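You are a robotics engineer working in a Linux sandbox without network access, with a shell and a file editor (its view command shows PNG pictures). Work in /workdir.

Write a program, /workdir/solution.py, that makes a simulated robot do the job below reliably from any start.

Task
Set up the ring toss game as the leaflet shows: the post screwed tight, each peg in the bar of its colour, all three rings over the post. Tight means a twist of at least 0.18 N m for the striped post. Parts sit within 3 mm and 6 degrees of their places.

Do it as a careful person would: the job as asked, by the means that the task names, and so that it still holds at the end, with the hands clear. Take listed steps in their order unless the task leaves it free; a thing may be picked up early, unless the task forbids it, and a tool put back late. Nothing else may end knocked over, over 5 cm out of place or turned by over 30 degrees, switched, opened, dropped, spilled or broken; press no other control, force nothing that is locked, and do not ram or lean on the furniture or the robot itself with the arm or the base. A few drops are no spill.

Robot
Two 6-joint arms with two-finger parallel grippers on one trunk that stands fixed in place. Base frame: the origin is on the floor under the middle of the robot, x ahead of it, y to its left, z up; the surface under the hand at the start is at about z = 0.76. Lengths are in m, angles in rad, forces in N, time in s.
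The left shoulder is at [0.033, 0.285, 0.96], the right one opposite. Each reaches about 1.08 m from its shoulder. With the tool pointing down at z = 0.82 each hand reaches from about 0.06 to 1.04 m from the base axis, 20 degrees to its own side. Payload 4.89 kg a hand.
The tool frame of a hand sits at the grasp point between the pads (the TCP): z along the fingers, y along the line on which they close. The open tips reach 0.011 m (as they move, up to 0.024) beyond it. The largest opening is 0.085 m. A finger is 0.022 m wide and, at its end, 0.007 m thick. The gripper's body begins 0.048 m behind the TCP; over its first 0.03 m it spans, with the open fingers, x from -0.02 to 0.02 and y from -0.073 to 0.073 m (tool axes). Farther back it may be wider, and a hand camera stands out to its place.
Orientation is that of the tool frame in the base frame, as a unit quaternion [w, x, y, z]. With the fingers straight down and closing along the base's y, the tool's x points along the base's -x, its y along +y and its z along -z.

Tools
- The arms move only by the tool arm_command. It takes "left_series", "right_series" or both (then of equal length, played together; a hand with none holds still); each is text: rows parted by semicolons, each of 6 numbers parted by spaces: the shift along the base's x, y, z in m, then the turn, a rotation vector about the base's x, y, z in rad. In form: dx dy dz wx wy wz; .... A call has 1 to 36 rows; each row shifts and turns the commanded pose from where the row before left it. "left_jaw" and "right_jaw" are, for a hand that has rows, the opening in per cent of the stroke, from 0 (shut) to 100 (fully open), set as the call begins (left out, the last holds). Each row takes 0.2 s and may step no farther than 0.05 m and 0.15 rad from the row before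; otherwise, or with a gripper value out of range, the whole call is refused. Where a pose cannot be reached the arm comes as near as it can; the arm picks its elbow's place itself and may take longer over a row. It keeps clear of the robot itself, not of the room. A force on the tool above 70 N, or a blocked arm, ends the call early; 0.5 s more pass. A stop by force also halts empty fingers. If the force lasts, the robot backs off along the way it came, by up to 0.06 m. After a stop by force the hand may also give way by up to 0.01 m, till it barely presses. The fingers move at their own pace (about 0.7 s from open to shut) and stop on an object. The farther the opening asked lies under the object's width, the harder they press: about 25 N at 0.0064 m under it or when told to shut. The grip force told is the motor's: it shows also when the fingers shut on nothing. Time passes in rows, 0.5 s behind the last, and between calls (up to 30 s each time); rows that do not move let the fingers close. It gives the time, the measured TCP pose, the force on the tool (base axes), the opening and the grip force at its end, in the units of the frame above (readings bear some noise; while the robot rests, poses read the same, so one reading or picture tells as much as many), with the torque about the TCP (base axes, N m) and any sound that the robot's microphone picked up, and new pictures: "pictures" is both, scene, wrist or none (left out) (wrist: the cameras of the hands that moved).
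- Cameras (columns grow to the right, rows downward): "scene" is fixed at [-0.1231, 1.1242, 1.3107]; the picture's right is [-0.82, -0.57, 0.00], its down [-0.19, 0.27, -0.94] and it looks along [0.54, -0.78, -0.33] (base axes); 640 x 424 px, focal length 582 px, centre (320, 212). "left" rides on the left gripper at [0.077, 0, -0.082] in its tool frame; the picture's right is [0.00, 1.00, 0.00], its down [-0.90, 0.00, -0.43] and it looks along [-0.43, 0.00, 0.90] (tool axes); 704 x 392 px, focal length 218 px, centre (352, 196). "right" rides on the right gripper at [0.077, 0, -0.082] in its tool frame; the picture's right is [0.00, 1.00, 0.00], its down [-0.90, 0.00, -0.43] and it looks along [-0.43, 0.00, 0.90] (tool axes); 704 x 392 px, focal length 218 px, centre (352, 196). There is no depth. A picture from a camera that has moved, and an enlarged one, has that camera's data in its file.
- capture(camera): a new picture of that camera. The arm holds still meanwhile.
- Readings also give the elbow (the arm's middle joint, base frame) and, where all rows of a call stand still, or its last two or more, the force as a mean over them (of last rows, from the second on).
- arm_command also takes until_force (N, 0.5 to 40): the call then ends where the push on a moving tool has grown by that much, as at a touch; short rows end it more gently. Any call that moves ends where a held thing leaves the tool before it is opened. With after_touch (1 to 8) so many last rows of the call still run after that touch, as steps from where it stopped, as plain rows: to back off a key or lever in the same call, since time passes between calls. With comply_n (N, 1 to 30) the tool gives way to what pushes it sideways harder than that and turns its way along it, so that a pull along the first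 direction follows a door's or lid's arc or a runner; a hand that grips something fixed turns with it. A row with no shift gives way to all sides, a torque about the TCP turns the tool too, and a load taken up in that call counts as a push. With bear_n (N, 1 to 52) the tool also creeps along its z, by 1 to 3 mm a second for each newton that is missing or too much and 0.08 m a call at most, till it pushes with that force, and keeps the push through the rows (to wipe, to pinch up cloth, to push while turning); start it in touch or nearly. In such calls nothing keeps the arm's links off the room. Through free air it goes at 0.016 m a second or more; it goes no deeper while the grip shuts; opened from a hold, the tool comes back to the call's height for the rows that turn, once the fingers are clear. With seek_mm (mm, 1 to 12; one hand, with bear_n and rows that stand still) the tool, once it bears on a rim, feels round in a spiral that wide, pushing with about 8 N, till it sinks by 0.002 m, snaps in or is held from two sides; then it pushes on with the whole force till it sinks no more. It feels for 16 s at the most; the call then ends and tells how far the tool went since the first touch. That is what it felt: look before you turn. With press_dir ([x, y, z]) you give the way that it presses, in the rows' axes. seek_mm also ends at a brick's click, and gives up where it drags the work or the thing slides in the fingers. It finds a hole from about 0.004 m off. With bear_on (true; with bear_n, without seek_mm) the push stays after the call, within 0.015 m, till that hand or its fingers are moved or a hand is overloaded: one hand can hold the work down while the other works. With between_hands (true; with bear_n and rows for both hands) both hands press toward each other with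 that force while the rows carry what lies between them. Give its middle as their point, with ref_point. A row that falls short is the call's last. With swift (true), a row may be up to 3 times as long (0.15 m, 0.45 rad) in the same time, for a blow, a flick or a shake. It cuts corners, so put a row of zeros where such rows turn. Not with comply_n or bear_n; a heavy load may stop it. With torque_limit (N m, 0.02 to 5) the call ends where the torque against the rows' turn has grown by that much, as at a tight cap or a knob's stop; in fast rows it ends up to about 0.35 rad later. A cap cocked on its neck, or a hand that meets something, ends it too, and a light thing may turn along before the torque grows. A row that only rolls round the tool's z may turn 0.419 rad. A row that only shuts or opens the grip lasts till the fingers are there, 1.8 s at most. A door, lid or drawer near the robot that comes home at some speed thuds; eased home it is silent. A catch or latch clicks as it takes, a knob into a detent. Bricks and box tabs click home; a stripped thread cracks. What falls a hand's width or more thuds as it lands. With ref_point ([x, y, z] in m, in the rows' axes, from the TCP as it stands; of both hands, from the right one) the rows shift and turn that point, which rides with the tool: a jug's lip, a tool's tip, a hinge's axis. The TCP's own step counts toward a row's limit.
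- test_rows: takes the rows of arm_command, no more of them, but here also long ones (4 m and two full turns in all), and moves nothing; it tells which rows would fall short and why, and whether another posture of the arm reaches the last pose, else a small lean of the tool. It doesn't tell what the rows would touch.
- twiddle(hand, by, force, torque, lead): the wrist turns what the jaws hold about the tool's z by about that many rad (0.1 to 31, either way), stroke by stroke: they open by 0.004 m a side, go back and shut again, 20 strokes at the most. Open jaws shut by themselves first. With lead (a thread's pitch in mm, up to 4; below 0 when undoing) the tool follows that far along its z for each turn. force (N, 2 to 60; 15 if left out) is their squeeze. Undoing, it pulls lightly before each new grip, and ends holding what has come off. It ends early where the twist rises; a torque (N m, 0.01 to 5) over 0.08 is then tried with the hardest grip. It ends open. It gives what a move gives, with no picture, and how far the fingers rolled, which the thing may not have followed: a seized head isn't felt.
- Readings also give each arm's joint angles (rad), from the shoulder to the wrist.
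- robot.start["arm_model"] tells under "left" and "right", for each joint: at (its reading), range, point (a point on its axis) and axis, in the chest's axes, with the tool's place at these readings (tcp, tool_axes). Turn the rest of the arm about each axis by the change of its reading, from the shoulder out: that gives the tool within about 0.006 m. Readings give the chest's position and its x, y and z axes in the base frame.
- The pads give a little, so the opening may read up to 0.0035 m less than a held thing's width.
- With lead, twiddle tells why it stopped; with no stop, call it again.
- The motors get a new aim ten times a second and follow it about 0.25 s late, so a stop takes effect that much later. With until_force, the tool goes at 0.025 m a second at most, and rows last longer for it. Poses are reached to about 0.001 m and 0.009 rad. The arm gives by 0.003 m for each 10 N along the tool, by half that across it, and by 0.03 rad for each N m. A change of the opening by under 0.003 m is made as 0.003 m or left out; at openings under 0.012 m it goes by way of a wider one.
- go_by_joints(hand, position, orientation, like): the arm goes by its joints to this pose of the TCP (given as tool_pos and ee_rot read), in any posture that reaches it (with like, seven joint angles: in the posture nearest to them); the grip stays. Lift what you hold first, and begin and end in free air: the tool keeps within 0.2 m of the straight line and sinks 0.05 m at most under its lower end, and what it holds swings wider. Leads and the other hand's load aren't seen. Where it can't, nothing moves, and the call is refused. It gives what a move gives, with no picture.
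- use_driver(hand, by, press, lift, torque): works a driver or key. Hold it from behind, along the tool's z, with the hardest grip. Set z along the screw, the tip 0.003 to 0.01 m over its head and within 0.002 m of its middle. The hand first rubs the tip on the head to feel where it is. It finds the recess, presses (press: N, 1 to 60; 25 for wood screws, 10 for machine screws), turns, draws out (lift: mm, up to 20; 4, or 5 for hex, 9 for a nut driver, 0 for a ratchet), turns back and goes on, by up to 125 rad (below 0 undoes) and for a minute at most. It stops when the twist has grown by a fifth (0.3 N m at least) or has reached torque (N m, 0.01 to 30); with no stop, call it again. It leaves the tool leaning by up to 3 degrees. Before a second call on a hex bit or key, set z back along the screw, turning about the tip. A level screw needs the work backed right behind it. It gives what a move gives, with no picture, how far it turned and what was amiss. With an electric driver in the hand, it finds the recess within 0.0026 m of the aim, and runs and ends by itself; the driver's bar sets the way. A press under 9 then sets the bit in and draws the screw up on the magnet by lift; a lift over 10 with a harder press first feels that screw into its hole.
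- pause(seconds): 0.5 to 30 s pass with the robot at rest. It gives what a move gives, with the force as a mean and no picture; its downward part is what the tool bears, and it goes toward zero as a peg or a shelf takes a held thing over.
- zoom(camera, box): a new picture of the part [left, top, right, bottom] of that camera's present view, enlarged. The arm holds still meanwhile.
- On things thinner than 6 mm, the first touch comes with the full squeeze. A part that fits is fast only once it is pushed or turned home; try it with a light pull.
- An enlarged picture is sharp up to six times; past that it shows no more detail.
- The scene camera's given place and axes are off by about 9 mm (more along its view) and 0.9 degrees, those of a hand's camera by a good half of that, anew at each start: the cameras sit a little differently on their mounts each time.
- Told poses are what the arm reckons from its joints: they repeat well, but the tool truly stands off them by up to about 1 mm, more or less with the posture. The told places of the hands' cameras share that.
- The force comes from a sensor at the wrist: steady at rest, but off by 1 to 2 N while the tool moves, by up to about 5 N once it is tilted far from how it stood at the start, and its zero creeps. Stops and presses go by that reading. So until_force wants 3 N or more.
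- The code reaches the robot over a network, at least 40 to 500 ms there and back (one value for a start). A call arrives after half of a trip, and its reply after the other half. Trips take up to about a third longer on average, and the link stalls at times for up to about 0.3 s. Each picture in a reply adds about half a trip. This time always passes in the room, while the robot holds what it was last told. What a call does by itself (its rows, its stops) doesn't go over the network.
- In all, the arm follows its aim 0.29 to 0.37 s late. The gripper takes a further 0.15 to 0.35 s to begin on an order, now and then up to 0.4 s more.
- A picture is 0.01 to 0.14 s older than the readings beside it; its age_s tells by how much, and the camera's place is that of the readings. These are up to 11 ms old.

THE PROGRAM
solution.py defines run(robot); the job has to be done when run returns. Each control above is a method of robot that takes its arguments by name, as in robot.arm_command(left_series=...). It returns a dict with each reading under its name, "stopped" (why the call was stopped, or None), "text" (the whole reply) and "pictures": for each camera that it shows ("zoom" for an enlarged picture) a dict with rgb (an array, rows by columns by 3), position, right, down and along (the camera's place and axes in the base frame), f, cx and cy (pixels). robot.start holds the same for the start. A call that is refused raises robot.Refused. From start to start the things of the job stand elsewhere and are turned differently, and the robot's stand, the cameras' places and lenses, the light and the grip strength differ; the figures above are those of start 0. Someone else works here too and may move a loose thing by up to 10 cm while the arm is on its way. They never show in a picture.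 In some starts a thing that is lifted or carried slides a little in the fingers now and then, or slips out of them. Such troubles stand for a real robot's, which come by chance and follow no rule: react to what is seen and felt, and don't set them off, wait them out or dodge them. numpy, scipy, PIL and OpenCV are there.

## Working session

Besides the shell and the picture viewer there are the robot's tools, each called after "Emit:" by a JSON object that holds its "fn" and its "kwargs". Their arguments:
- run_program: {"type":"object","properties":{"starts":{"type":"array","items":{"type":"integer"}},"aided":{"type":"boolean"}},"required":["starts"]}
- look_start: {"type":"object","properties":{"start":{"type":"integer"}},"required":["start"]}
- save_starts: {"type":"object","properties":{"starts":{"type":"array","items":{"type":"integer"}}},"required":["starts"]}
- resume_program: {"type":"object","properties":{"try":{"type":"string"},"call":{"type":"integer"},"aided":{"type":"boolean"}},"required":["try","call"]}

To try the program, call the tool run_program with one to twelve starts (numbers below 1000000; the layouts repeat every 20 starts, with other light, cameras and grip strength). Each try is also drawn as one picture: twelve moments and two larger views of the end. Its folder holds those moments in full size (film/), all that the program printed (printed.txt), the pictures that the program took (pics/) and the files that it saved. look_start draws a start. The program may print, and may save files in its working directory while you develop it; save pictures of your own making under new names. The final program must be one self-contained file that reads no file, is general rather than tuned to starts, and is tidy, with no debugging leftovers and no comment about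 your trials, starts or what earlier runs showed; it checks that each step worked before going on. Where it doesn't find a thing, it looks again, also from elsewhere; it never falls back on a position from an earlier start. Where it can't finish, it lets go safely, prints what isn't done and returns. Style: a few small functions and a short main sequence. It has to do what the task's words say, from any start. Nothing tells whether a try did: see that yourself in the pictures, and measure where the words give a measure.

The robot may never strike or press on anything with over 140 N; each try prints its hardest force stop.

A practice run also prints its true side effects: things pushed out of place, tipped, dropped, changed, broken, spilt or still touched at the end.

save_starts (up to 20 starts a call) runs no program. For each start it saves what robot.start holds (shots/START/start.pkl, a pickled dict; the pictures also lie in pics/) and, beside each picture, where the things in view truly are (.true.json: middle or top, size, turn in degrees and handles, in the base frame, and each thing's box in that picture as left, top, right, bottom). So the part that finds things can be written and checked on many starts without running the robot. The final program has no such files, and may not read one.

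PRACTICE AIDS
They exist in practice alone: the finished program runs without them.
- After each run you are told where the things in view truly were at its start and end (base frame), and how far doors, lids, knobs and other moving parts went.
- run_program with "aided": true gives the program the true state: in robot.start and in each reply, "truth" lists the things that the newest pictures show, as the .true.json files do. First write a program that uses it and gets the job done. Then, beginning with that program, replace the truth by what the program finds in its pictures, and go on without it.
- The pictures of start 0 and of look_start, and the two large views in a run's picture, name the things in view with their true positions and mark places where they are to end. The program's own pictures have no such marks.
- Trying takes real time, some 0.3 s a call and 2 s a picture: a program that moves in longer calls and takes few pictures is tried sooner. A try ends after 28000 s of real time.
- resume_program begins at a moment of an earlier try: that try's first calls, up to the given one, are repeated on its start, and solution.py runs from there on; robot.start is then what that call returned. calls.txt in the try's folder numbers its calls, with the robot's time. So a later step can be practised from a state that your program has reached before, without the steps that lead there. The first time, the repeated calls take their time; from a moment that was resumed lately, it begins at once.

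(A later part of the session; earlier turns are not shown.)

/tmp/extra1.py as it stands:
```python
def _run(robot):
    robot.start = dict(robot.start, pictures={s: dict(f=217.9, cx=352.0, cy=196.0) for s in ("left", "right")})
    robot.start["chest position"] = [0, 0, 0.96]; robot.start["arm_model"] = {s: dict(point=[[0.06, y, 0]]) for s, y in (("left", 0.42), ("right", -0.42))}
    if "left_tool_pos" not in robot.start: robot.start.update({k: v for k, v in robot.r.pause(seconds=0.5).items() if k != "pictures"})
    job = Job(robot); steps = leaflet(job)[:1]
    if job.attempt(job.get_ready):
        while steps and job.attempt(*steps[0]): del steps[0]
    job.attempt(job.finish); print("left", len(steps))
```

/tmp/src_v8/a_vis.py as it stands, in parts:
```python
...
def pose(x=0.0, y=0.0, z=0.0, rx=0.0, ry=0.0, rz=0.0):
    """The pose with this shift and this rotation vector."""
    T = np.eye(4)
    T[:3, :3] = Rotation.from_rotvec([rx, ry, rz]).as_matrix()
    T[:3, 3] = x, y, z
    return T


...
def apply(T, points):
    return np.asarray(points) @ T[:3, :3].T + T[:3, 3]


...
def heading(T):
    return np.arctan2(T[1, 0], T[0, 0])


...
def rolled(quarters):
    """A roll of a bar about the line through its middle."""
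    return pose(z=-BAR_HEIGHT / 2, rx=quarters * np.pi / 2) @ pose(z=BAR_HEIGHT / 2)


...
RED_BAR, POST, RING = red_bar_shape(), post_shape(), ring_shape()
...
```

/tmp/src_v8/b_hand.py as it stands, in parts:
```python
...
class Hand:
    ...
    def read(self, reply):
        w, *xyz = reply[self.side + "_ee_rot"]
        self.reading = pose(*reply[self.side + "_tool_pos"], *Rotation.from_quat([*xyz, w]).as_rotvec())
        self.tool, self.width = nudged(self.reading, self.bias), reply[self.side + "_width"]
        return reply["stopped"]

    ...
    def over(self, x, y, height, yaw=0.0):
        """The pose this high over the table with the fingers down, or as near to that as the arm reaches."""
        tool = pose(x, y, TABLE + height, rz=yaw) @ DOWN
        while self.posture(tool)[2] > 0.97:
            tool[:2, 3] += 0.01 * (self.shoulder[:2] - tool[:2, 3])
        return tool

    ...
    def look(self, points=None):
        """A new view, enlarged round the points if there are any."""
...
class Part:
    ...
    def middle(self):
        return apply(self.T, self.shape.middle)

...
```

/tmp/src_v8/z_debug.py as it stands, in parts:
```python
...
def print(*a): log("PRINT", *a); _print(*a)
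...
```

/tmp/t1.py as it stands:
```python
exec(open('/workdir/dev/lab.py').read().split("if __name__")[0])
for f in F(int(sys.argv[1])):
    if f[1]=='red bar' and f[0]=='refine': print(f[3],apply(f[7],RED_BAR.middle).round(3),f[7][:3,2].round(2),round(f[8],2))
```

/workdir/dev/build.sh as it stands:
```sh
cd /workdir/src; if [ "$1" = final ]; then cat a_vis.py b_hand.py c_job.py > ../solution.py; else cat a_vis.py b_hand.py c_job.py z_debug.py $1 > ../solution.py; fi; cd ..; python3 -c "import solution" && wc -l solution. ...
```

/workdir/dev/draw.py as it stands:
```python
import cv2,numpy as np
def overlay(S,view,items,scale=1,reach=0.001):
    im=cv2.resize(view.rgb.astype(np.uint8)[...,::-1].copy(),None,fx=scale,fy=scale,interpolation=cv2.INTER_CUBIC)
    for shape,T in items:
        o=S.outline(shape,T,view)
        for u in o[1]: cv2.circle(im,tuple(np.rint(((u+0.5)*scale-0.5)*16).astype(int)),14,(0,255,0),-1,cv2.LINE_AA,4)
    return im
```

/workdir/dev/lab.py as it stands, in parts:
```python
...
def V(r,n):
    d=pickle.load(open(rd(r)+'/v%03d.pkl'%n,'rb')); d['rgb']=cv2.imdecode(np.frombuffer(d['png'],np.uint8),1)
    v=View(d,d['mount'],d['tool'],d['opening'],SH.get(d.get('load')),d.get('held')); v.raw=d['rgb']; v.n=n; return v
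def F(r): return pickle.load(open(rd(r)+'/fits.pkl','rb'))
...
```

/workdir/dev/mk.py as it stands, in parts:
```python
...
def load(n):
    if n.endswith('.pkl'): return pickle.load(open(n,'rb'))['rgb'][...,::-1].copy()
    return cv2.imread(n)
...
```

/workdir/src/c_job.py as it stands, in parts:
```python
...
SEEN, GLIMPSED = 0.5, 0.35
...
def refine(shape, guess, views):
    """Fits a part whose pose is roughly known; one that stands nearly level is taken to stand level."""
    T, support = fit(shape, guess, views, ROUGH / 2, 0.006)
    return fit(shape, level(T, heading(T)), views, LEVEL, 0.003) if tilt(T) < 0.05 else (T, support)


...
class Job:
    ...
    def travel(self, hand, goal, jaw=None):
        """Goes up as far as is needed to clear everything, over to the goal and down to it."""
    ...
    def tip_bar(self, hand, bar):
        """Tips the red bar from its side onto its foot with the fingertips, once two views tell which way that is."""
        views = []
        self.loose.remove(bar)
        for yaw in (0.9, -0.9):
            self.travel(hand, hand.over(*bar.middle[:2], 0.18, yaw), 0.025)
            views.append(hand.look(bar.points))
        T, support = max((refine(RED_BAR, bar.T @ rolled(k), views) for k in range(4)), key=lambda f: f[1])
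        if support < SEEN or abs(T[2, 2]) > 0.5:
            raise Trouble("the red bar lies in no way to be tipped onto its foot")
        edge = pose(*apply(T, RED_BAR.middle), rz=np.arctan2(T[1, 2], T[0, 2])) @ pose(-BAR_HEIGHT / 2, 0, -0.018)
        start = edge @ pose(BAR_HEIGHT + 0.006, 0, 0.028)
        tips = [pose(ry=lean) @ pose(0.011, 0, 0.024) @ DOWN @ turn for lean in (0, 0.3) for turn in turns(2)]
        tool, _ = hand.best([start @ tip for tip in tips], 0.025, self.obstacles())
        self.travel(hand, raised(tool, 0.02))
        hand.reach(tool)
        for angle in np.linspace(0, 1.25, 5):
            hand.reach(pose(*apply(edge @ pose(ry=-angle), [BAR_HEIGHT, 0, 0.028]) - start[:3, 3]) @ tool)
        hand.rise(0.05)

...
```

```bash
cd /workdir; python3 /tmp/t1.py 38 | head -5; python3 /tmp/t1.py 37 | head -5; cat > /tmp/t2.py <<'E'
exec(open('/workdir/dev/lab.py').read().split("if __name__")[0])
import time
for r in (31,34,37,38):
    f=[f for f in F(r) if f[1]=='red bar' and f[0]=='refine'][0]
    views=[V(r,n) for n in f[3]]
    t=time.time()
    res=[(refine(RED_BAR,f[2]@pose(a)@rolled(k),views),a,k) for a in np.arange(-0.03,0.031,0.01) for k in (0,2)]
    res.sort(key=lambda x:-x[0][1])
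    print(r,round(time.time()-t,1),[(round(s,2),round(a,2),k,T[:2,2].round(1).tolist()) for (T,s),a,k in res[:4]])
E
python3 /tmp/t2.py | sed 's/np.float64//g'
```

```text
[16, 17] [0.758 0.268 0.786] [-0.65 -0.76 -0.01] 0.52
[16, 17] [0.751 0.268 0.787] [ 0.04 -0.02  1.  ] 0.13
[16, 17] [0.75  0.269 0.787] [ 0. -0.  1.] 0.12
[16, 17] [0.757 0.269 0.786] [0.65 0.76 0.01] 0.7
[16, 17] [0.753 0.267 0.786] [-0.02  0.01 -1.  ] 0.32
[16, 17] [0.754 0.293 0.785] [0.76 0.64 0.  ] 0.96
[16, 17] [0.761 0.291 0.764] [-0.03 -0.03 -1.  ] 0.51
[16, 17] [0.753 0.293 0.785] [-0.76 -0.64 -0.  ] 0.56
[16, 17] [0.759 0.293 0.764] [0.02 0.02 1.  ] 0.21
[16, 17] [0.759 0.294 0.763] [0. 0. 1.] 0.21
31 0.3 [((0.88), (0.0), 0, [-0.6, -0.8]), ((0.8), (0.0), 2, [0.6, 0.8]), ((0.71), (-0.01), 2, [0.6, 0.8]), ((0.71), (-0.02), 2, [0.6, 0.8])]
34 0.3 [((0.9), (0.0), 0, [0.6, 0.8]), ((0.79), (0.01), 0, [0.6, 0.8]), ((0.75), (-0.01), 0, [0.6, 0.8]), ((0.73), (-0.02), 0, [0.6, 0.8])]
37 0.4 [((0.96), (0.0), 0, [0.8, 0.6]), ((0.95), (0.01), 0, [0.8, 0.6]), ((0.81), (-0.01), 0, [0.8, 0.6]), ((0.79), (0.02), 0, [0.8, 0.6])]
38 0.4 [((0.9), (0.02), 0, [-0.6, -0.8]), ((0.9), (0.01), 0, [-0.6, -0.8]), ((0.8), (0.02), 2, [0.6, 0.8]), ((0.79), (0.01), 2, [0.6, 0.8])]
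```

```bash
cd /workdir; python3 - <<'E'
def sub(path, old, new):
    s=open(path).read(); assert s.count(old)==1,(path,old,s.count(old)); open(path,'w').write(s.replace(old,new))
C='src/c_job.py'
sub(C,'''        """Tips the red bar from its side onto its foot with the fingertips, once two views tell which way that is."""
        views = []
        self.loose.remove(bar)
        for yaw in (0.9, -0.9):
            self.travel(hand, hand.over(*bar.middle[:2], 0.18, yaw), 0.025)
            views.append(hand.look(bar.points))
        T, support = max((refine(RED_BAR, bar.T @ rolled(k), views) for k in range(4)), key=lambda f: f[1])
        if support < SEEN or abs(T[2, 2]) > 0.5:
''','''        """Looks at both faces of the red bar on its side, and tips it onto its foot with the fingertips."""
        views, yaw = [], (heading(bar.T) + np.pi / 2) % np.pi - np.pi / 2
        self.loose.remove(bar)
        for side in (-0.08, 0.08):
            self.travel(hand, hand.over(*apply(pose(*bar.middle, rz=yaw), [0, side, 0])[:2], 0.18, yaw), 0.025)
            views.append(hand.look(bar.points))
        guesses = [bar.T @ pose(along) @ rolled(k) for along in np.linspace(-0.03, 0.03, 9) for k in range(4)]
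        T, support = max((refine(RED_BAR, guess, views) for guess in guesses), key=lambda f: f[1])
        if support < 0.65 or abs(T[2, 2]) > 0.5:
''')
E
sh dev/build.sh /tmp/extra1.py; cat > /tmp/t2.py <<'E'
exec(open('/workdir/dev/lab.py').read().split("if __name__")[0])
for r in map(int,sys.argv[1:]):
    fs=[f for f in F(r) if f[1]=='red bar' and f[0]=='refine']; fs=[f for f in fs if f[3]==fs[0][3]]
    best={}
    for f in fs:
        k=tuple(np.rint(f[7][:3,2]*0.9).astype(int).tolist()); best[k]=max(best.get(k,0),round(float(f[8]),2))
    print(r,best)
E
```

```text
1210 solution.py
```

Emit:
{"fn": "resume_program", "kwargs": {"try": "029_start205", "call": 43}}

```text
start 205: the program ran to its end; ended at 338 s after 83 calls; force stops 0; side effects: none; picture: runs/039_start205/film.png
truly, at the start (base frame, m): yellow base bar middle [0.747, -0.027, 0.777], turned -91.0 degrees; red cross bar middle [0.739, 0.296, 0.78], turned -48.0 degrees; red peg middle [0.675, -0.224, 0.818], turned -89.0 degrees; yellow peg middle [0.676, -0.29, 0.818], turned -89.0 degrees; yellow peg middle [0.676, -0.356, 0.818], turned -89.0 degrees; red peg middle [0.677, -0.422, 0.818], turned -89.0 degrees; lifebuoy ring middle [0.804, 0.371, 0.777], turned -90.0 degrees; lifebuoy ring middle [0.799, -0.238, 0.777], turned 125.0 degrees; lifebuoy ring middle [0.775, -0.432, 0.777], turned -6.0 degrees; striped post middle [0.673, 0.226, 0.828], turned -90.0 degrees; peg board middle [0.761, -0.322, 0.774], turned -89.0 degrees; bar board middle [0.739, 0.296, 0.771], turned -90.0 degrees
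truly, at the end (base frame, m): yellow base bar middle [0.748, -0.028, 0.777], turned -91.0 degrees; red cross bar middle [0.748, -0.028, 0.771], turned 44.0 degrees; red peg middle [0.675, -0.224, 0.818], turned -89.0 degrees; yellow peg middle [0.676, -0.29, 0.818], turned -89.0 degrees; yellow peg middle [0.676, -0.356, 0.818], turned -89.0 degrees; red peg middle [0.677, -0.422, 0.818], turned -89.0 degrees; lifebuoy ring middle [0.804, 0.371, 0.777], turned -90.0 degrees; lifebuoy ring middle [0.799, -0.238, 0.777], turned 125.0 degrees; lifebuoy ring middle [0.775, -0.432, 0.777], turned -6.0 degrees; striped post middle [0.673, 0.226, 0.828], turned -90.0 degrees; bar board middle [0.739, 0.296, 0.771], turned -90.0 degrees; peg board middle [0.761, -0.322, 0.774], turned -89.0 degrees; side plate middle [0.73, -0.74, 0.77], turned -90.0 degrees; wrapped whale biscuit middle [0.947, 0.547, 0.813], turned -54.0 degrees; wrapped whale biscuit middle [0.95, 0.547, 0.795], turned -56.0 degrees; striped menu card middle [0.977, -0.454, 0.799], turned -121.0 degrees
A step failed: the red bar had fallen over.
left 0
```

Emit:
{"fn": "resume_program", "kwargs": {"try": "036_start3865", "call": 43}}

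```text
start 3865: the program ran to its end; ended at 338 s after 85 calls; force stops 0; side effects: none; picture: runs/040_start3865/film.png
truly, at the start (base frame, m): yellow base bar middle [0.747, -0.027, 0.777], turned -91.0 degrees; red cross bar middle [0.739, 0.296, 0.78], turned -48.0 degrees; red peg middle [0.675, -0.224, 0.818], turned -89.0 degrees; yellow peg middle [0.676, -0.29, 0.818], turned -89.0 degrees; yellow peg middle [0.676, -0.356, 0.818], turned -89.0 degrees; red peg middle [0.677, -0.422, 0.818], turned -89.0 degrees; lifebuoy ring middle [0.804, 0.371, 0.777], turned -90.0 degrees; lifebuoy ring middle [0.799, -0.238, 0.777], turned 125.0 degrees; lifebuoy ring middle [0.775, -0.432, 0.777], turned -6.0 degrees; striped post middle [0.673, 0.226, 0.828], turned -90.0 degrees; bar board middle [0.739, 0.296, 0.771], turned -90.0 degrees; peg board middle [0.761, -0.322, 0.774], turned -89.0 degrees; striped menu card middle [0.994, 0.356, 0.802], turned -55.0 degrees
truly, at the end (base frame, m): yellow base bar middle [0.746, -0.028, 0.777], turned -90.0 degrees; red cross bar middle [0.746, -0.028, 0.771], turned 45.0 degrees; red peg middle [0.675, -0.224, 0.818], turned -89.0 degrees; yellow peg middle [0.676, -0.29, 0.818], turned -89.0 degrees; yellow peg middle [0.676, -0.356, 0.818], turned -89.0 degrees; red peg middle [0.677, -0.422, 0.818], turned -89.0 degrees; lifebuoy ring middle [0.804, 0.371, 0.777], turned -90.0 degrees; lifebuoy ring middle [0.799, -0.238, 0.777], turned 125.0 degrees; lifebuoy ring middle [0.775, -0.432, 0.777], turned -6.0 degrees; striped post middle [0.673, 0.226, 0.828], turned -90.0 degrees; bar board middle [0.739, 0.296, 0.771], turned -90.0 degrees; peg board middle [0.761, -0.322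, 0.774], turned -89.0 degrees; side plate middle [0.73, -0.74, 0.77], turned -90.0 degrees; wrapped whale biscuit middle [0.947, 0.547, 0.813], turned -54.0 degrees; wrapped whale biscuit middle [0.95, 0.547, 0.795], turned -56.0 degrees; striped menu card middle [0.977, -0.454, 0.799], turned -121.0 degrees
A step failed: the red bar had fallen over.
left 0
```

```bash
cd /workdir; python3 /tmp/t2.py 39 40; for d in runs/039_* runs/040_*; do echo == $d; grep -v "fit calib\|held\|fit see_cross\|mount\|   part\|seat\|grip \|left_jaw" $d/log.txt | sed 's/; [a-z]* peg [^;]*//g' | cut -c1-170 | tail -n +4 | head -6; done
```

```text
39 {(-1, -1, 0): 0.9, (0, 0, 1): 0.3, (1, 1, 0): 0.57, (0, 0, -1): 0.69}
40 {(1, 1, 0): 0.92, (0, 0, -1): 0.64, (-1, -1, 0): 0.51, (0, 0, 1): 0.28}
== runs/039_start205
[35 216s] survey [0.42] post [0.672 0.226 0.829]; ring [0.803 0.37  0.778]; red bar [0.758 0.267 0.787] tilt 1.55
[35 216s] tip_bar left red bar
[48 251s] PRINT A step failed: the red bar had fallen over.
[54 262s] survey [0.29] red bar [0.773 0.308 0.779]; post [0.673 0.226 0.829]; ring [0.804 0.371 0.777]
[56 271s] lay_bar red bar
[74 312s]     arm_command l {'until_force': 5} [0.783, 0.0081, 0.8064] 0.0359 [0.7, 0.5, -1.7] 38.1 row 2 (left hand): TOUCH 
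== runs/040_start3865
[35 213s] survey [0.42] post [0.675 0.225 0.829]; ring [0.803 0.372 0.778]; red bar [0.754 0.293 0.785] tilt 1.57
[35 213s] tip_bar left red bar
[48 248s] PRINT A step failed: the red bar had fallen over.
[54 259s] survey [0.28] red bar [0.729 0.274 0.78 ]; post [0.673 0.225 0.831]; ring [0.801 0.371 0.779]
[56 268s] lay_bar red bar
[76 312s]     arm_command l {'until_force': 5} [0.7829, 0.0073, 0.8085] 0.036 [0.3, -0.2, -0.6] 43.6 row 2 (left hand): TOUCH 
```

```bash
cd /workdir; python3 - <<'E'
import cv2,numpy as np,json,glob
ims=[]
for d in ('035_start2009','035_start2492','036_start3000','036_start3494','036_start3865','036_start3979','036_start4227'):
    d='/workdir/runs/'+d
    fs=sorted(glob.glob(d+'/pics/*_zoom.png'))
    allc=[l.split() for l in open(d+'/calls.txt')]
    calls=[l for l in allc if l[3]=='zoom']
    J=[json.load(open(f[:-3]+'json')) for f in fs]
    idx=[i for i in range(45,len(J)-1) if all(J[k]['f']<230 and abs(J[k]['position'][2]-1.091)<0.005 for k in (i,i+1))]
    for i in idx[:2]:
        im=cv2.resize(cv2.imread(fs[i]),(400,223)); n=int(calls[i][0])-int(calls[i-1][0])
        cv2.putText(im,f"{d[-4:]} call {calls[i][0]} (+{n})",(4,16),0,0.5,(0,255,0),2); ims.append(im)
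while len(ims)%3: ims.append(0*ims[0])
cv2.imwrite('/tmp/m.png',np.vstack([np.hstack(ims[i:i+3]) for i in range(0,len(ims),3)]))
E
```

```text
(no output)
```

View /tmp/m.png

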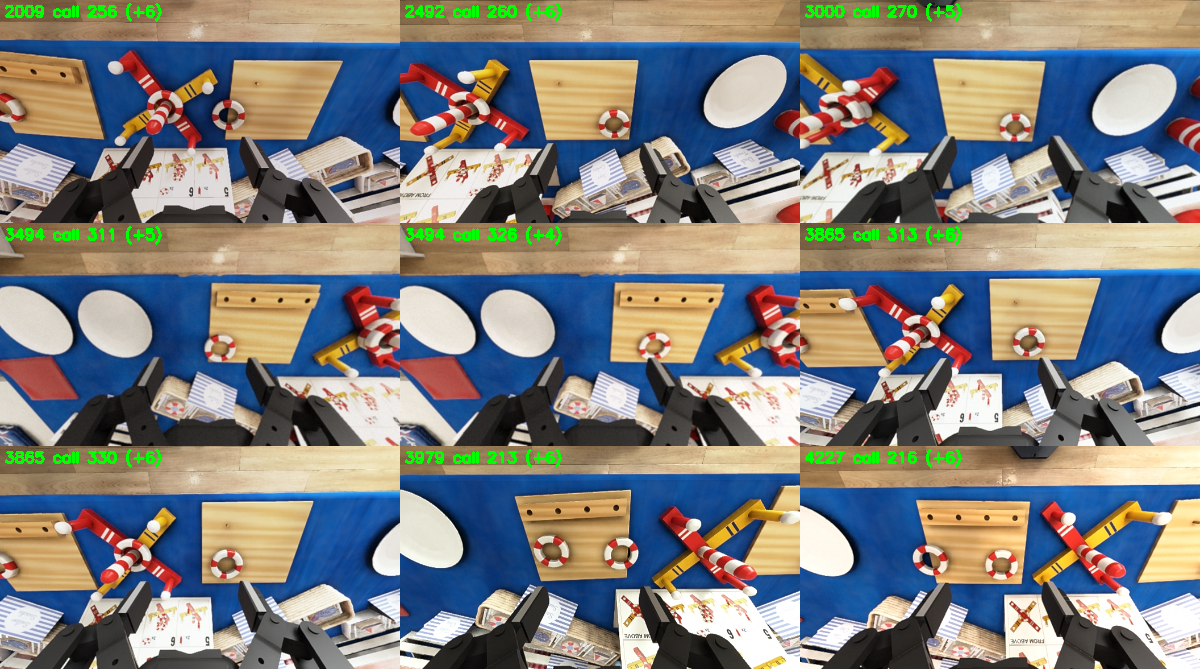

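```bash
cd /workdir; sh dev/build.sh final; rm -rf /tmp/src_v9; cp -r src /tmp/src_v9; cp solution.py /tmp/final_v9.py; awk 'length>120' solution.py; grep -n "open(\|pickle\|truth\|DEBUG" solution.py; diff /tmp/final_v8.py solution.py
```

```text
1101 solution.py
871,872c871,872
<         """Tips the red bar from its side onto its foot with the fingertips, once two views tell which way that is."""
<         views = []
---
>         """Looks at both faces of the red bar on its side, and tips it onto its foot with the fingertips."""
>         views, yaw = [], (heading(bar.T) + np.pi / 2) % np.pi - np.pi / 2
874,875c874,875
<         for yaw in (0.9, -0.9):
<             self.travel(hand, hand.over(*bar.middle[:2], 0.18, yaw), 0.025)
---
>         for side in (-0.08, 0.08):
>             self.travel(hand, hand.over(*apply(pose(*bar.middle, rz=yaw), [0, side, 0])[:2], 0.18, yaw), 0.025)
877,878c877,879
<         T, support = max((refine(RED_BAR, bar.T @ rolled(k), views) for k in range(4)), key=lambda f: f[1])
<         if support < SEEN or abs(T[2, 2]) > 0.5:
---
>         guesses = [bar.T @ pose(along) @ rolled(k) for along in np.linspace(-0.03, 0.03, 9) for k in range(4)]
>         T, support = max((refine(RED_BAR, guess, views) for guess in guesses), key=lambda f: f[1])
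>         if support < 0.65 or abs(T[2, 2]) > 0.5:
881c882
<         start = edge @ pose(BAR_HEIGHT + 0.006, 0, 0.029)
---
>         start = edge @ pose(BAR_HEIGHT + 0.006, 0, 0.028)
886,887c887,888
<         for angle in np.linspace(0, 0.85, 4):
<             hand.reach(pose(*apply(edge @ pose(ry=-angle), [BAR_HEIGHT, 0, 0.029]) - start[:3, 3]) @ tool)
---
>         for angle in np.linspace(0, 1.25, 5):
>             hand.reach(pose(*apply(edge @ pose(ry=-angle), [BAR_HEIGHT, 0, 0.028]) - start[:3, 3]) @ tool)
```

Emit:
{"fn": "run_program", "kwargs": {"starts": [5005,5123,5246,5369,5490,5612,5733,5855,5978,6094,6201,6324]}}

```text
start 5005: the program ran to its end; ended at 807 s after 302 calls; force stops 0; side effects: none; picture: runs/041_start5005/film.png
truly, at the start (base frame, m): yellow base bar middle [0.747, -0.027, 0.777], turned -91.0 degrees; red cross bar middle [0.739, 0.296, 0.78], turned -48.0 degrees; red peg middle [0.675, -0.224, 0.818], turned -89.0 degrees; yellow peg middle [0.676, -0.29, 0.818], turned -89.0 degrees; yellow peg middle [0.676, -0.356, 0.818], turned -89.0 degrees; red peg middle [0.677, -0.422, 0.818], turned -89.0 degrees; lifebuoy ring middle [0.804, 0.371, 0.777], turned -90.0 degrees; lifebuoy ring middle [0.799, -0.238, 0.777], turned 125.0 degrees; lifebuoy ring middle [0.775, -0.432, 0.777], turned -6.0 degrees; striped post middle [0.673, 0.226, 0.828], turned -90.0 degrees; peg board middle [0.761, -0.322, 0.774], turned -89.0 degrees; striped menu card middle [0.977, -0.454, 0.799], turned -121.0 degrees; bar board middle [0.739, 0.296, 0.771], turned -90.0 degrees; wrapped lifebuoy biscuit middle [0.994, -0.587, 0.831], turned -119.0 degrees; side plate middle [0.73, -0.74, 0.77], turned -90.0 degrees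; wrapped lifebuoy biscuit middle [0.995, -0.586, 0.813], turned -122.0 degrees
truly, at the end (base frame, m): yellow base bar middle [0.747, -0.026, 0.778], turned -91.0 degrees; red cross bar middle [0.747, -0.026, 0.771], turned 45.0 degrees; red peg middle [0.657, -0.115, 0.811], turned -90.0 degrees; yellow peg middle [0.66, 0.065, 0.812], turned -43.0 degrees; yellow peg middle [0.834, -0.117, 0.812], turned -135.0 degrees; red peg middle [0.837, 0.062, 0.811], turned -90.0 degrees; lifebuoy ring middle [0.746, -0.026, 0.808], turned -121.0 degrees; lifebuoy ring middle [0.746, -0.027, 0.791], turned 151.0 degrees; lifebuoy ring middle [0.747, -0.026, 0.825], turned -1.0 degrees; striped post middle [0.747, -0.026, 0.841], turned -143.0 degrees; bar board middle [0.74, 0.296, 0.771], turned -90.0 degrees; peg board middle [0.761, -0.322, 0.774], turned -89.0 degrees; side plate middle [0.73, -0.74, 0.77], turned -90.0 degrees; wrapped whale biscuit middle [0.947, 0.547, 0.813], turned -54.0 degrees; striped menu card middle [0.977, -0.454, 0.799], turned -121.0 degrees; side plate middle [0.73, 0.74, 0.77], turned -90.0 degrees
The game is set up.

start 5123: the program ran to its end; ended at 838 s after 310 calls; force stops 0; side effects: none; picture: runs/041_start5123/film.png
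truly, at the start (base frame, m): yellow base bar middle [0.732, -0.024, 0.777], turned 81.0 degrees; red cross bar middle [0.748, 0.306, 0.78], turned -45.0 degrees; red peg middle [0.671, -0.234, 0.818], turned -93.0 degrees; yellow peg middle [0.668, -0.3, 0.818], turned -93.0 degrees; yellow peg middle [0.665, -0.366, 0.818], turned -93.0 degrees; red peg middle [0.661, -0.432, 0.818], turned -93.0 degrees; lifebuoy ring middle [0.808, 0.385, 0.777], turned -87.0 degrees; lifebuoy ring middle [0.795, -0.274, 0.777], turned -73.0 degrees; lifebuoy ring middle [0.772, -0.447, 0.777], turned 23.0 degrees; striped post middle [0.686, 0.232, 0.828], turned -87.0 degrees; peg board middle [0.751, -0.338, 0.774], turned -93.0 degrees; bar board middle [0.748, 0.306, 0.771], turned -87.0 degrees
truly, at the end (base frame, m): yellow base bar middle [0.734, -0.024, 0.778], turned 80.0 degrees; red cross bar middle [0.734, -0.024, 0.771], turned 36.0 degrees; red peg middle [0.631, -0.098, 0.811], turned -96.0 degrees; yellow peg middle [0.661, 0.079, 0.812], turned -133.0 degrees; yellow peg middle [0.806, -0.127, 0.812], turned -134.0 degrees; red peg middle [0.836, 0.05, 0.811], turned -90.0 degrees; lifebuoy ring middle [0.735, -0.024, 0.808], turned -125.0 degrees; lifebuoy ring middle [0.734, -0.023, 0.791], turned -58.0 degrees; lifebuoy ring middle [0.733, -0.023, 0.825], turned 15.0 degrees; striped post middle [0.734, -0.024, 0.841], turned -142.0 degrees; peg board middle [0.751, -0.338, 0.774], turned -93.0 degrees; bar board middle [0.748, 0.306, 0.771], turned -87.0 degrees; side plate middle [0.73, -0.74, 0.77], turned -90.0 degrees; wrapped whale biscuit middle [0.947, 0.547, 0.813], turned -54.0 degrees; side plate middle [0.73, 0.74, 0.77], turned -90.0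 degrees; wrapped whale biscuit middle [0.95, 0.547, 0.795], turned -56.0 degrees
The game is set up.

start 5246: the program ran to its end; ended at 989 s after 341 calls; force stops 0; side effects: none; picture: runs/041_start5246/film.png
truly, at the start (base frame, m): yellow base bar middle [0.618, -0.014, 0.777], turned -83.0 degrees; red cross bar middle [0.61, 0.322, 0.78], turned -47.0 degrees; red peg middle [0.533, -0.233, 0.818], turned -93.0 degrees; yellow peg middle [0.53, -0.299, 0.818], turned -93.0 degrees; yellow peg middle [0.527, -0.365, 0.818], turned -93.0 degrees; red peg middle [0.524, -0.431, 0.818], turned -93.0 degrees; lifebuoy ring middle [0.673, 0.397, 0.777], turned -89.0 degrees; lifebuoy ring middle [0.617, -0.23, 0.777], turned 161.0 degrees; lifebuoy ring middle [0.641, -0.42, 0.777], turned -138.0 degrees; striped post middle [0.545, 0.251, 0.828], turned -89.0 degrees; peg board middle [0.613, -0.336, 0.774], turned -93.0 degrees; striped menu card middle [0.827, -0.454, 0.799], turned -121.0 degrees; bar board middle [0.61, 0.322, 0.771], turned -89.0 degrees; ring toss leaflet middle [0.87, -0.02, 0.893], turned -90.0 degrees; wrapped lifebuoy biscuit middle [0.844, -0.587, 0.831], turned -119.0 degrees; wrapped whale biscuit middle [0.904, -0.485, 0.831], turned -119.0 degrees
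truly, at the end (base frame, m): yellow base bar middle [0.617, -0.013, 0.778], turned -84.0 degrees; red cross bar middle [0.617, -0.013, 0.771], turned 52.0 degrees; red peg middle [0.539, -0.112, 0.811], turned -101.0 degrees; yellow peg middle [0.519, 0.067, 0.812], turned -131.0 degrees; yellow peg middle [0.714, -0.093, 0.812], turned -129.0 degrees; red peg middle [0.695, 0.086, 0.811], turned -100.0 degrees; lifebuoy ring middle [0.617, -0.014, 0.825], turned -66.0 degrees; lifebuoy ring middle [0.615, -0.012, 0.791], turned 131.0 degrees; lifebuoy ring middle [0.616, -0.014, 0.808], turned -98.0 degrees; striped post middle [0.617, -0.013, 0.841], turned -143.0 degrees; peg board middle [0.613, -0.336, 0.774], turned -93.0 degrees; bar board middle [0.61, 0.322, 0.771], turned -89.0 degrees; wrapped whale biscuit middle [0.797, 0.547, 0.813], turned -54.0 degrees; side plate middle [0.58, -0.74, 0.77], turned -90.0 degrees; wrapped whale biscuit middle [0.799, 0.548, 0.795], turned -56.0 degrees; striped menu card middle [0.827, -0.454, 0.799], turned -121.0 degrees
A step failed: the ring slipped out of the fingers.
The game is set up.

start 5369: the program ran to its end; ended at 839 s after 305 calls; force stops 0; side effects: none; picture: runs/041_start5369/film.png
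truly, at the start (base frame, m): yellow base bar middle [0.71, 0.003, 0.777], turned -102.0 degrees; red cross bar middle [0.712, 0.315, 0.78], turned -48.0 degrees; red peg middle [0.624, -0.23, 0.818], turned -96.0 degrees; yellow peg middle [0.618, -0.296, 0.818], turned -96.0 degrees; yellow peg middle [0.612, -0.361, 0.818], turned -96.0 degrees; red peg middle [0.605, -0.427, 0.818], turned -96.0 degrees; lifebuoy ring middle [0.776, 0.39, 0.777], turned -90.0 degrees; lifebuoy ring middle [0.71, -0.259, 0.777], turned -167.0 degrees; lifebuoy ring middle [0.714, -0.447, 0.777], turned 134.0 degrees; striped post middle [0.646, 0.245, 0.828], turned -90.0 degrees; peg board middle [0.699, -0.337, 0.774], turned -96.0 degrees; striped menu card middle [0.927, -0.454, 0.799], turned -121.0 degrees; wrapped lifebuoy biscuit middle [0.944, -0.587, 0.831], turned -119.0 degrees; bar board middle [0.712, 0.315, 0.771], turned -90.0 degrees; wrapped lifebuoy biscuit middle [0.945, -0.586, 0.813], turned -122.0 degrees; wrapped whale biscuit middle [1.004, -0.485, 0.831], turned -119.0 degrees
truly, at the end (base frame, m): yellow base bar middle [0.709, 0.002, 0.778], turned -103.0 degrees; red cross bar middle [0.709, 0.002, 0.771], turned 33.0 degrees; red peg middle [0.603, -0.066, 0.811], turned -92.0 degrees; yellow peg middle [0.642, 0.11, 0.812], turned -135.0 degrees; yellow peg middle [0.776, -0.104, 0.812], turned -131.0 degrees; red peg middle [0.815, 0.071, 0.811], turned -102.0 degrees; lifebuoy ring middle [0.708, 0.003, 0.808], turned -82.0 degrees; lifebuoy ring middle [0.708, 0.001, 0.791], turned 168.0 degrees; lifebuoy ring middle [0.708, 0.004, 0.825], turned 122.0 degrees; striped post middle [0.709, 0.002, 0.841], turned -135.0 degrees; peg board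 middle [0.699, -0.337, 0.774], turned -96.0 degrees; bar board middle [0.712, 0.315, 0.771], turned -90.0 degrees; wrapped whale biscuit middle [0.897, 0.547, 0.813], turned -54.0 degrees; side plate middle [0.68, 0.74, 0.77], turned -90.0 degrees; side plate middle [0.68, -0.74, 0.77], turned -90.0 degrees; striped menu card middle [0.927, -0.454, 0.799], turned -121.0 degrees
The game is set up.

start 5490: the program ran to its end; ended at 819 s after 298 calls; force stops 0; side effects: none; picture: runs/041_start5490/film.png
truly, at the start (base frame, m): yellow base bar middle [0.747, -0.073, 0.777], turned -88.0 degrees; red cross bar middle [0.751, 0.212, 0.78], turned -51.0 degrees; red peg middle [0.658, -0.362, 0.818], turned -84.0 degrees; yellow peg middle [0.664, -0.428, 0.818], turned -84.0 degrees; yellow peg middle [0.671, -0.494, 0.818], turned -84.0 degrees; red peg middle [0.678, -0.559, 0.818], turned -84.0 degrees; lifebuoy ring middle [0.819, 0.283, 0.777], turned -93.0 degrees; lifebuoy ring middle [0.809, -0.357, 0.777], turned -135.0 degrees; lifebuoy ring middle [0.794, -0.5, 0.777], turned 127.0 degrees; striped post middle [0.681, 0.145, 0.828], turned -93.0 degrees; peg board middle [0.752, -0.452, 0.774], turned -84.0 degrees; bar board middle [0.751, 0.212, 0.771], turned -93.0 degrees
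truly, at the end (base frame, m): yellow base bar middle [0.746, -0.073, 0.778], turned -88.0 degrees; red cross bar middle [0.746, -0.073, 0.771], turned 47.0 degrees; red peg middle [0.66, -0.166, 0.811], turned -81.0 degrees; yellow peg middle [0.654, 0.013, 0.812], turned -46.0 degrees; yellow peg middle [0.837, -0.16, 0.812], turned -43.0 degrees; red peg middle [0.831, 0.02, 0.811], turned -83.0 degrees; lifebuoy ring middle [0.746, -0.072, 0.808], turned -127.0 degrees; lifebuoy ring middle [0.746, -0.074, 0.791], turned -113.0 degrees; lifebuoy ring middle [0.745, -0.073, 0.825], turned 123.0 degrees; striped post middle [0.746, -0.073, 0.841], turned -145.0 degrees; peg board middle [0.752, -0.452, 0.774], turned -84.0 degrees; bar board middle [0.751, 0.212, 0.771], turned -93.0 degrees; side plate middle [0.73, 0.64, 0.77], turned -90.0 degrees; wrapped whale biscuit middle [0.947, 0.447, 0.813], turned -54.0 degrees; wrapped whale biscuit middle [0.949, 0.448, 0.795], turned -56.0 degrees; striped menu card middle [0.977, -0.554, 0.799], turned -121.0 degrees
The game is set up.

start 5612: the program ran to its end; ended at 991 s after 327 calls; force stops 0; side effects: none; picture: runs/041_start5612/film.png
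truly, at the start (base frame, m): yellow base bar middle [0.764, 0.054, 0.777], turned -88.0 degrees; red cross bar middle [0.762, 0.365, 0.78], turned -48.0 degrees; red peg middle [0.682, -0.177, 0.818], turned -96.0 degrees; yellow peg middle [0.675, -0.242, 0.818], turned -96.0 degrees; yellow peg middle [0.668, -0.308, 0.818], turned -96.0 degrees; red peg middle [0.661, -0.373, 0.818], turned -96.0 degrees; lifebuoy ring middle [0.826, 0.44, 0.777], turned -90.0 degrees; lifebuoy ring middle [0.789, -0.185, 0.777], turned 35.0 degrees; lifebuoy ring middle [0.783, -0.378, 0.777], turned -62.0 degrees; striped post middle [0.696, 0.295, 0.828], turned -90.0 degrees; peg board middle [0.756, -0.284, 0.774], turned -96.0 degrees; bar board middle [0.762, 0.365, 0.771], turned -90.0 degrees; striped menu card middle [0.977, -0.404, 0.799], turned -121.0 degrees
truly, at the end (base frame, m): yellow base bar middle [0.767, 0.055, 0.778], turned -88.0 degrees; red cross bar middle [0.767, 0.055, 0.771], turned 47.0 degrees; red peg middle [0.682, -0.038, 0.811], turned -93.0 degrees; yellow peg middle [0.675, 0.141, 0.812], turned -130.0 degrees; yellow peg middle [0.859, -0.031, 0.812], turned -162.0 degrees; red peg middle [0.852, 0.147, 0.811], turned -81.0 degrees; lifebuoy ring middle [0.767, 0.056, 0.808], turned -121.0 degrees; lifebuoy ring middle [0.768, 0.054, 0.791], turned 54.0 degrees; lifebuoy ring middle [0.766, 0.054, 0.825], turned -60.0 degrees; striped post middle [0.767, 0.055, 0.841], turned -146.0 degrees; peg board middle [0.756, -0.284, 0.774], turned -96.0 degrees; bar board middle [0.762, 0.365, 0.771], turned -90.0 degrees; wrapped whale biscuit middle [0.948, 0.597, 0.813], turned -54.0 degrees; wrapped whale biscuit middle [0.95, 0.597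, 0.795], turned -56.0 degrees; side plate middle [0.73, 0.79, 0.77], turned -90.0 degrees; striped menu card middle [0.977, -0.404, 0.799], turned -121.0 degrees
A step failed: something is in the left hand's way.
The game is set up.

start 5733: the program ran to its end; ended at 821 s after 297 calls; force stops 0; side effects: none; picture: runs/041_start5733/film.png
truly, at the start (base frame, m): yellow base bar middle [0.692, -0.047, 0.777], turned -91.0 degrees; red cross bar middle [0.698, 0.241, 0.78], turned -47.0 degrees; red peg middle [0.615, -0.272, 0.818], turned -89.0 degrees; yellow peg middle [0.617, -0.338, 0.818], turned -89.0 degrees; yellow peg middle [0.619, -0.404, 0.818], turned -89.0 degrees; red peg middle [0.62, -0.47, 0.818], turned -89.0 degrees; lifebuoy ring middle [0.761, 0.317, 0.777], turned -89.0 degrees; lifebuoy ring middle [0.748, -0.27, 0.777], turned 107.0 degrees; lifebuoy ring middle [0.772, -0.451, 0.777], turned -29.0 degrees; striped post middle [0.634, 0.169, 0.828], turned -89.0 degrees; peg board middle [0.703, -0.369, 0.774], turned -89.0 degrees; bar board middle [0.698, 0.241, 0.771], turned -89.0 degrees
truly, at the end (base frame, m): yellow base bar middle [0.692, -0.048, 0.778], turned -92.0 degrees; red cross bar middle [0.692, -0.048, 0.771], turned 43.0 degrees; red peg middle [0.6, -0.135, 0.811], turned -89.0 degrees; yellow peg middle [0.607, 0.044, 0.812], turned -45.0 degrees; yellow peg middle [0.778, -0.141, 0.812], turned -44.0 degrees; red peg middle [0.784, 0.038, 0.811], turned -92.0 degrees; lifebuoy ring middle [0.694, -0.047, 0.808], turned -121.0 degrees; lifebuoy ring middle [0.692, -0.049, 0.791], turned 124.0 degrees; lifebuoy ring middle [0.693, -0.049, 0.825], turned -32.0 degrees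; striped post middle [0.692, -0.048, 0.841], turned -146.0 degrees; peg board middle [0.703, -0.369, 0.774], turned -89.0 degrees; bar board middle [0.698, 0.241, 0.771], turned -89.0 degrees; wrapped whale biscuit middle [0.897, 0.497, 0.813], turned -54.0 degrees; side plate middle [0.68, 0.69, 0.77], turned -90.0 degrees; side plate middle [0.68, -0.79, 0.77], turned -90.0 degrees; striped menu card middle [0.927, -0.504, 0.799], turned -121.0 degrees
The game is set up.

start 5855: the program ran to its end; ended at 880 s after 346 calls; force stops 0; side effects: none; picture: runs/041_start5855/film.png
truly, at the start (base frame, m): yellow base bar middle [0.656, -0.021, 0.777], turned -90.0 degrees; red cross bar middle [0.647, 0.275, 0.78], turned -51.0 degrees; red peg middle [0.561, -0.285, 0.818], turned -88.0 degrees; yellow peg middle [0.564, -0.351, 0.818], turned -88.0 degrees; yellow peg middle [0.566, -0.417, 0.818], turned -88.0 degrees; red peg middle [0.568, -0.483, 0.818], turned -88.0 degrees; lifebuoy ring middle [0.714, 0.346, 0.777], turned -93.0 degrees; lifebuoy ring middle [0.713, -0.262, 0.777], turned 97.0 degrees; lifebuoy ring middle [0.681, -0.401, 0.777], turned 81.0 degrees; striped post middle [0.577, 0.208, 0.828], turned -93.0 degrees; peg board middle [0.65, -0.381, 0.774], turned -88.0 degrees; bar board middle [0.647, 0.275, 0.771], turned -93.0 degrees; striped menu card middle [0.877, -0.504, 0.799], turned -121.0 degrees; ring toss leaflet middle [0.92, -0.07, 0.893], turned -90.0 degrees
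truly, at the end (base frame, m): yellow base bar middle [0.656, -0.023, 0.778], turned -91.0 degrees; red cross bar middle [0.656, -0.023, 0.771], turned 45.0 degrees; red peg middle [0.566, -0.111, 0.811], turned -88.0 degrees; yellow peg middle [0.569, 0.068, 0.812], turned -135.0 degrees; yellow peg middle [0.742, -0.115, 0.812], turned -44.0 degrees; red peg middle [0.745, 0.065, 0.811], turned -89.0 degrees; lifebuoy ring middle [0.653, -0.023, 0.808], turned -130.0 degrees; lifebuoy ring middle [0.655, -0.024, 0.791], turned 118.0 degrees; lifebuoy ring middle [0.655, -0.024, 0.825], turned 84.0 degrees; striped post middle [0.656, -0.023, 0.841], turned -147.0 degrees; peg board middle [0.65, -0.381, 0.774], turned -88.0 degrees; bar board middle [0.647, 0.275, 0.771], turned -93.0 degrees; wrapped whale biscuit middle [0.847, 0.497, 0.813], turned -54.0 degrees; side plate middle [0.63, 0.69, 0.77], turned -90.0 degrees; wrapped whale biscuit middle [0.849, 0.498, 0.795], turned -56.0 degrees; striped menu card middle [0.877, -0.504, 0.799], turned -121.0 degrees
A step failed: the ring slipped out of the fingers.
A step failed: something is in the left hand's way.
The game is set up.

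start 5978: the program ran to its end; ended at 844 s after 315 calls; force stops 0; side effects: none; picture: runs/041_start5978/film.png
truly, at the start (base frame, m): yellow base bar middle [0.595, -0.015, 0.777], turned 79.0 degrees; red cross bar middle [0.601, 0.286, 0.78], turned -46.0 degrees; red peg middle [0.504, -0.236, 0.818], turned -90.0 degrees; yellow peg middle [0.504, -0.302, 0.818], turned -90.0 degrees; yellow peg middle [0.504, -0.368, 0.818], turned -90.0 degrees; red peg middle [0.504, -0.434, 0.818], turned -90.0 degrees; lifebuoy ring middle [0.663, 0.363, 0.777], turned -88.0 degrees; lifebuoy ring middle [0.652, -0.237, 0.777], turned 16.0 degrees; lifebuoy ring middle [0.61, -0.441, 0.777], turned 17.0 degrees; striped post middle [0.538, 0.214, 0.828], turned -88.0 degrees; bar board middle [0.601, 0.286, 0.771], turned -88.0 degrees; striped menu card middle [0.827, -0.454, 0.799], turned -121.0 degrees; wrapped lifebuoy biscuit middle [0.844, -0.587, 0.831], turned -119.0 degrees; peg board middle [0.589, -0.335, 0.774], turned -90.0 degrees; striped menu card middle [0.844, 0.356, 0.802], turned -55.0 degrees; ring toss leaflet middle [0.87, -0.02, 0.893], turned -90.0 degrees
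truly, at the end (base frame, m): yellow base bar middle [0.599, -0.016, 0.778], turned 78.0 degrees; red cross bar middle [0.599, -0.016, 0.771], turned 34.0 degrees; red peg middle [0.493, -0.086, 0.811], turned -87.0 degrees; yellow peg middle [0.53, 0.09, 0.812], turned -141.0 degrees; yellow peg middle [0.667, -0.122, 0.812], turned -133.0 degrees; red peg middle [0.703, 0.054, 0.811], turned -89.0 degrees; lifebuoy ring middle [0.597, -0.015, 0.808], turned -81.0 degrees; lifebuoy ring middle [0.598, -0.017, 0.791], turned 24.0 degrees; lifebuoy ring middle [0.598, -0.015, 0.825], turned 5.0 degrees; striped post middle [0.599, -0.016, 0.841], turned -141.0 degrees; peg board middle [0.589, -0.335, 0.774], turned -90.0 degrees; bar board middle [0.601, 0.286, 0.771], turned -88.0 degrees; side plate middle [0.58, -0.74, 0.77], turned -90.0 degrees; wrapped whale biscuit middle [0.797, 0.547, 0.813], turned -54.0 degrees; wrapped whale biscuit middle [0.799, 0.548, 0.795], turned -56.0 degrees; side plate middle [0.58, 0.74, 0.77], turned -90.0 degrees
The game is set up.

start 6094: the program ran to its end; ended at 941 s after 327 calls; force stops 0; side effects: none; picture: runs/041_start6094/film.png
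truly, at the start (base frame, m): yellow base bar middle [0.744, 0.082, 0.777], turned -92.0 degrees; red cross bar middle [0.748, 0.409, 0.78], turned -50.0 degrees; red peg middle [0.655, -0.14, 0.818], turned -91.0 degrees; yellow peg middle [0.654, -0.206, 0.818], turned -91.0 degrees; yellow peg middle [0.652, -0.272, 0.818], turned -91.0 degrees; red peg middle [0.651, -0.338, 0.818], turned -91.0 degrees; lifebuoy ring middle [0.815, 0.482, 0.777], turned -92.0 degrees; lifebuoy ring middle [0.741, -0.141, 0.777], turned -153.0 degrees; lifebuoy ring middle [0.781, -0.34, 0.777], turned 14.0 degrees; striped post middle [0.679, 0.342, 0.828], turned -92.0 degrees; bar board middle [0.748, 0.409, 0.771], turned -92.0 degrees; peg board middle [0.738, -0.241, 0.774], turned -91.0 degrees; striped menu card middle [0.994, 0.456, 0.802], turned -55.0 degrees; ring toss leaflet middle [1.02, 0.08, 0.893], turned -90.0 degrees
truly, at the end (base frame, m): yellow base bar middle [0.744, 0.082, 0.778], turned -93.0 degrees; red cross bar middle [0.744, 0.082, 0.771], turned 43.0 degrees; red peg middle [0.652, -0.004, 0.811], turned -93.0 degrees; yellow peg middle [0.66, 0.176, 0.812], turned -49.0 degrees; yellow peg middle [0.829, -0.011, 0.812], turned -153.0 degrees; red peg middle [0.837, 0.168, 0.811], turned -140.0 degrees; lifebuoy ring middle [0.744, 0.082, 0.808], turned -131.0 degrees; lifebuoy ring middle [0.745, 0.081, 0.791], turned 172.0 degrees; lifebuoy ring middle [0.745, 0.083, 0.825], turned 12.0 degrees; striped post middle [0.744, 0.082, 0.841], turned -151.0 degrees; peg board middle [0.738, -0.241, 0.774], turned -91.0 degrees; bar board middle [0.748, 0.409, 0.771], turned -92.0 degrees; side plate middle [0.73, -0.64, 0.77], turned -90.0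 degrees; wrapped whale biscuit middle [0.948, 0.647, 0.813], turned -54.0 degrees; wrapped whale biscuit middle [0.95, 0.647, 0.795], turned -56.0 degrees; side plate middle [0.73, 0.84, 0.77], turned -90.0 degrees
A step failed: something is in the left hand's way.
The game is set up.

start 6201: the program ran to its end; ended at 818 s after 311 calls; force stops 0; side effects: none; picture: runs/041_start6201/film.png
truly, at the start (base frame, m): yellow base bar middle [0.71, 0.089, 0.777], turned 172.0 degrees; red cross bar middle [0.686, 0.428, 0.78], turned -48.0 degrees; red peg middle [0.63, -0.119, 0.818], turned -90.0 degrees; yellow peg middle [0.63, -0.185, 0.818], turned -90.0 degrees; yellow peg middle [0.63, -0.251, 0.818], turned -90.0 degrees; red peg middle [0.63, -0.317, 0.818], turned -90.0 degrees; lifebuoy ring middle [0.75, 0.503, 0.777], turned -90.0 degrees; lifebuoy ring middle [0.744, -0.181, 0.777], turned -105.0 degrees; lifebuoy ring middle [0.766, -0.36, 0.776], turned 23.0 degrees; striped post middle [0.62, 0.358, 0.828], turned -90.0 degrees; peg board middle [0.715, -0.218, 0.774], turned -90.0 degrees; bar board middle [0.686, 0.428, 0.771], turned -90.0 degrees; ring toss leaflet middle [0.97, 0.08, 0.893], turned -90.0 degrees; striped menu card middle [0.944, 0.456, 0.802], turned -55.0 degrees; wrapped sailboat biscuit middle [1.036, 0.453, 0.831], turned -54.0 degrees; wrapped whale biscuit middle [0.969, 0.551, 0.831], turned -53.0 degrees
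truly, at the end (base frame, m): yellow base bar middle [0.71, 0.087, 0.778], turned 171.0 degrees; red cross bar middle [0.71, 0.087, 0.771], turned -54.0 degrees; red peg middle [0.785, -0.014, 0.811], turned -90.0 degrees; yellow peg middle [0.609, 0.013, 0.812], turned -136.0 degrees; yellow peg middle [0.812, 0.162, 0.812], turned -51.0 degrees; red peg middle [0.635, 0.189, 0.811], turned -94.0 degrees; lifebuoy ring middle [0.71, 0.087, 0.808], turned -56.0 degrees; lifebuoy ring middle [0.709, 0.087, 0.791], turned -91.0 degrees; lifebuoy ring middle [0.71, 0.087, 0.825], turned 11.0 degrees; striped post middle [0.71, 0.087, 0.841], turned -97.0 degrees; bar board middle [0.686, 0.428, 0.771], turned -90.0 degrees; peg board middle [0.715, -0.218, 0.774], turned -90.0 degrees; wrapped whale biscuit middle [0.898, 0.647, 0.813], turned -54.0 degrees; side plate middle [0.68, -0.64, 0.77], turned -90.0 degrees; wrapped whale biscuit middle [0.9, 0.647, 0.795], turned -56.0 degrees; striped menu card middle [0.927, -0.354, 0.799], turned -121.0 degrees
The game is set up.

start 6324: the program ran to its end; ended at 895 s after 322 calls; force stops 0; side effects: none; picture: runs/041_start6324/film.png
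truly, at the start (base frame, m): yellow base bar middle [0.776, 0.024, 0.777], turned -94.0 degrees; red cross bar middle [0.756, 0.313, 0.78], turned -47.0 degrees; red peg middle [0.669, -0.205, 0.818], turned -89.0 degrees; yellow peg middle [0.67, -0.271, 0.818], turned -89.0 degrees; yellow peg middle [0.67, -0.337, 0.818], turned -89.0 degrees; red peg middle [0.671, -0.403, 0.818], turned -89.0 degrees; lifebuoy ring middle [0.819, 0.389, 0.777], turned -89.0 degrees; lifebuoy ring middle [0.794, -0.275, 0.777], turned 155.0 degrees; lifebuoy ring middle [0.774, -0.401, 0.777], turned -176.0 degrees; striped post middle [0.691, 0.242, 0.828], turned -89.0 degrees; bar board middle [0.756, 0.313, 0.771], turned -89.0 degrees; peg board middle [0.755, -0.303, 0.774], turned -89.0 degrees; striped menu card middle [0.994, 0.356, 0.802], turned -55.0 degrees; ring toss leaflet middle [1.02, -0.02, 0.893], turned -90.0 degrees
truly, at the end (base frame, m): yellow base bar middle [0.776, 0.025, 0.778], turned -95.0 degrees; red cross bar middle [0.776, 0.025, 0.771], turned 41.0 degrees; red peg middle [0.681, -0.058, 0.811], turned -92.0 degrees; yellow peg middle [0.694, 0.121, 0.812], turned -131.0 degrees; yellow peg middle [0.858, -0.071, 0.812], turned -147.0 degrees; red peg middle [0.871, 0.108, 0.811], turned -152.0 degrees; lifebuoy ring middle [0.775, 0.025, 0.808], turned -135.0 degrees; lifebuoy ring middle [0.776, 0.024, 0.791], turned 175.0 degrees; lifebuoy ring middle [0.775, 0.024, 0.825], turned -176.0 degrees; striped post middle [0.776, 0.025, 0.841], turned -144.0 degrees; peg board middle [0.755, -0.303, 0.774], turned -89.0 degrees; bar board middle [0.756, 0.313, 0.771], turned -89.0 degrees; wrapped whale biscuit middle [0.947, 0.547,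 0.813], turned -54.0 degrees; side plate middle [0.73, 0.74, 0.77], turned -90.0 degrees; striped menu card middle [0.977, -0.454, 0.799], turned -121.0 degrees; wrapped whale biscuit middle [1.019, 0.451, 0.831], turned -53.0 degrees
A step failed: something is in the left hand's way.
The game is set up.
```

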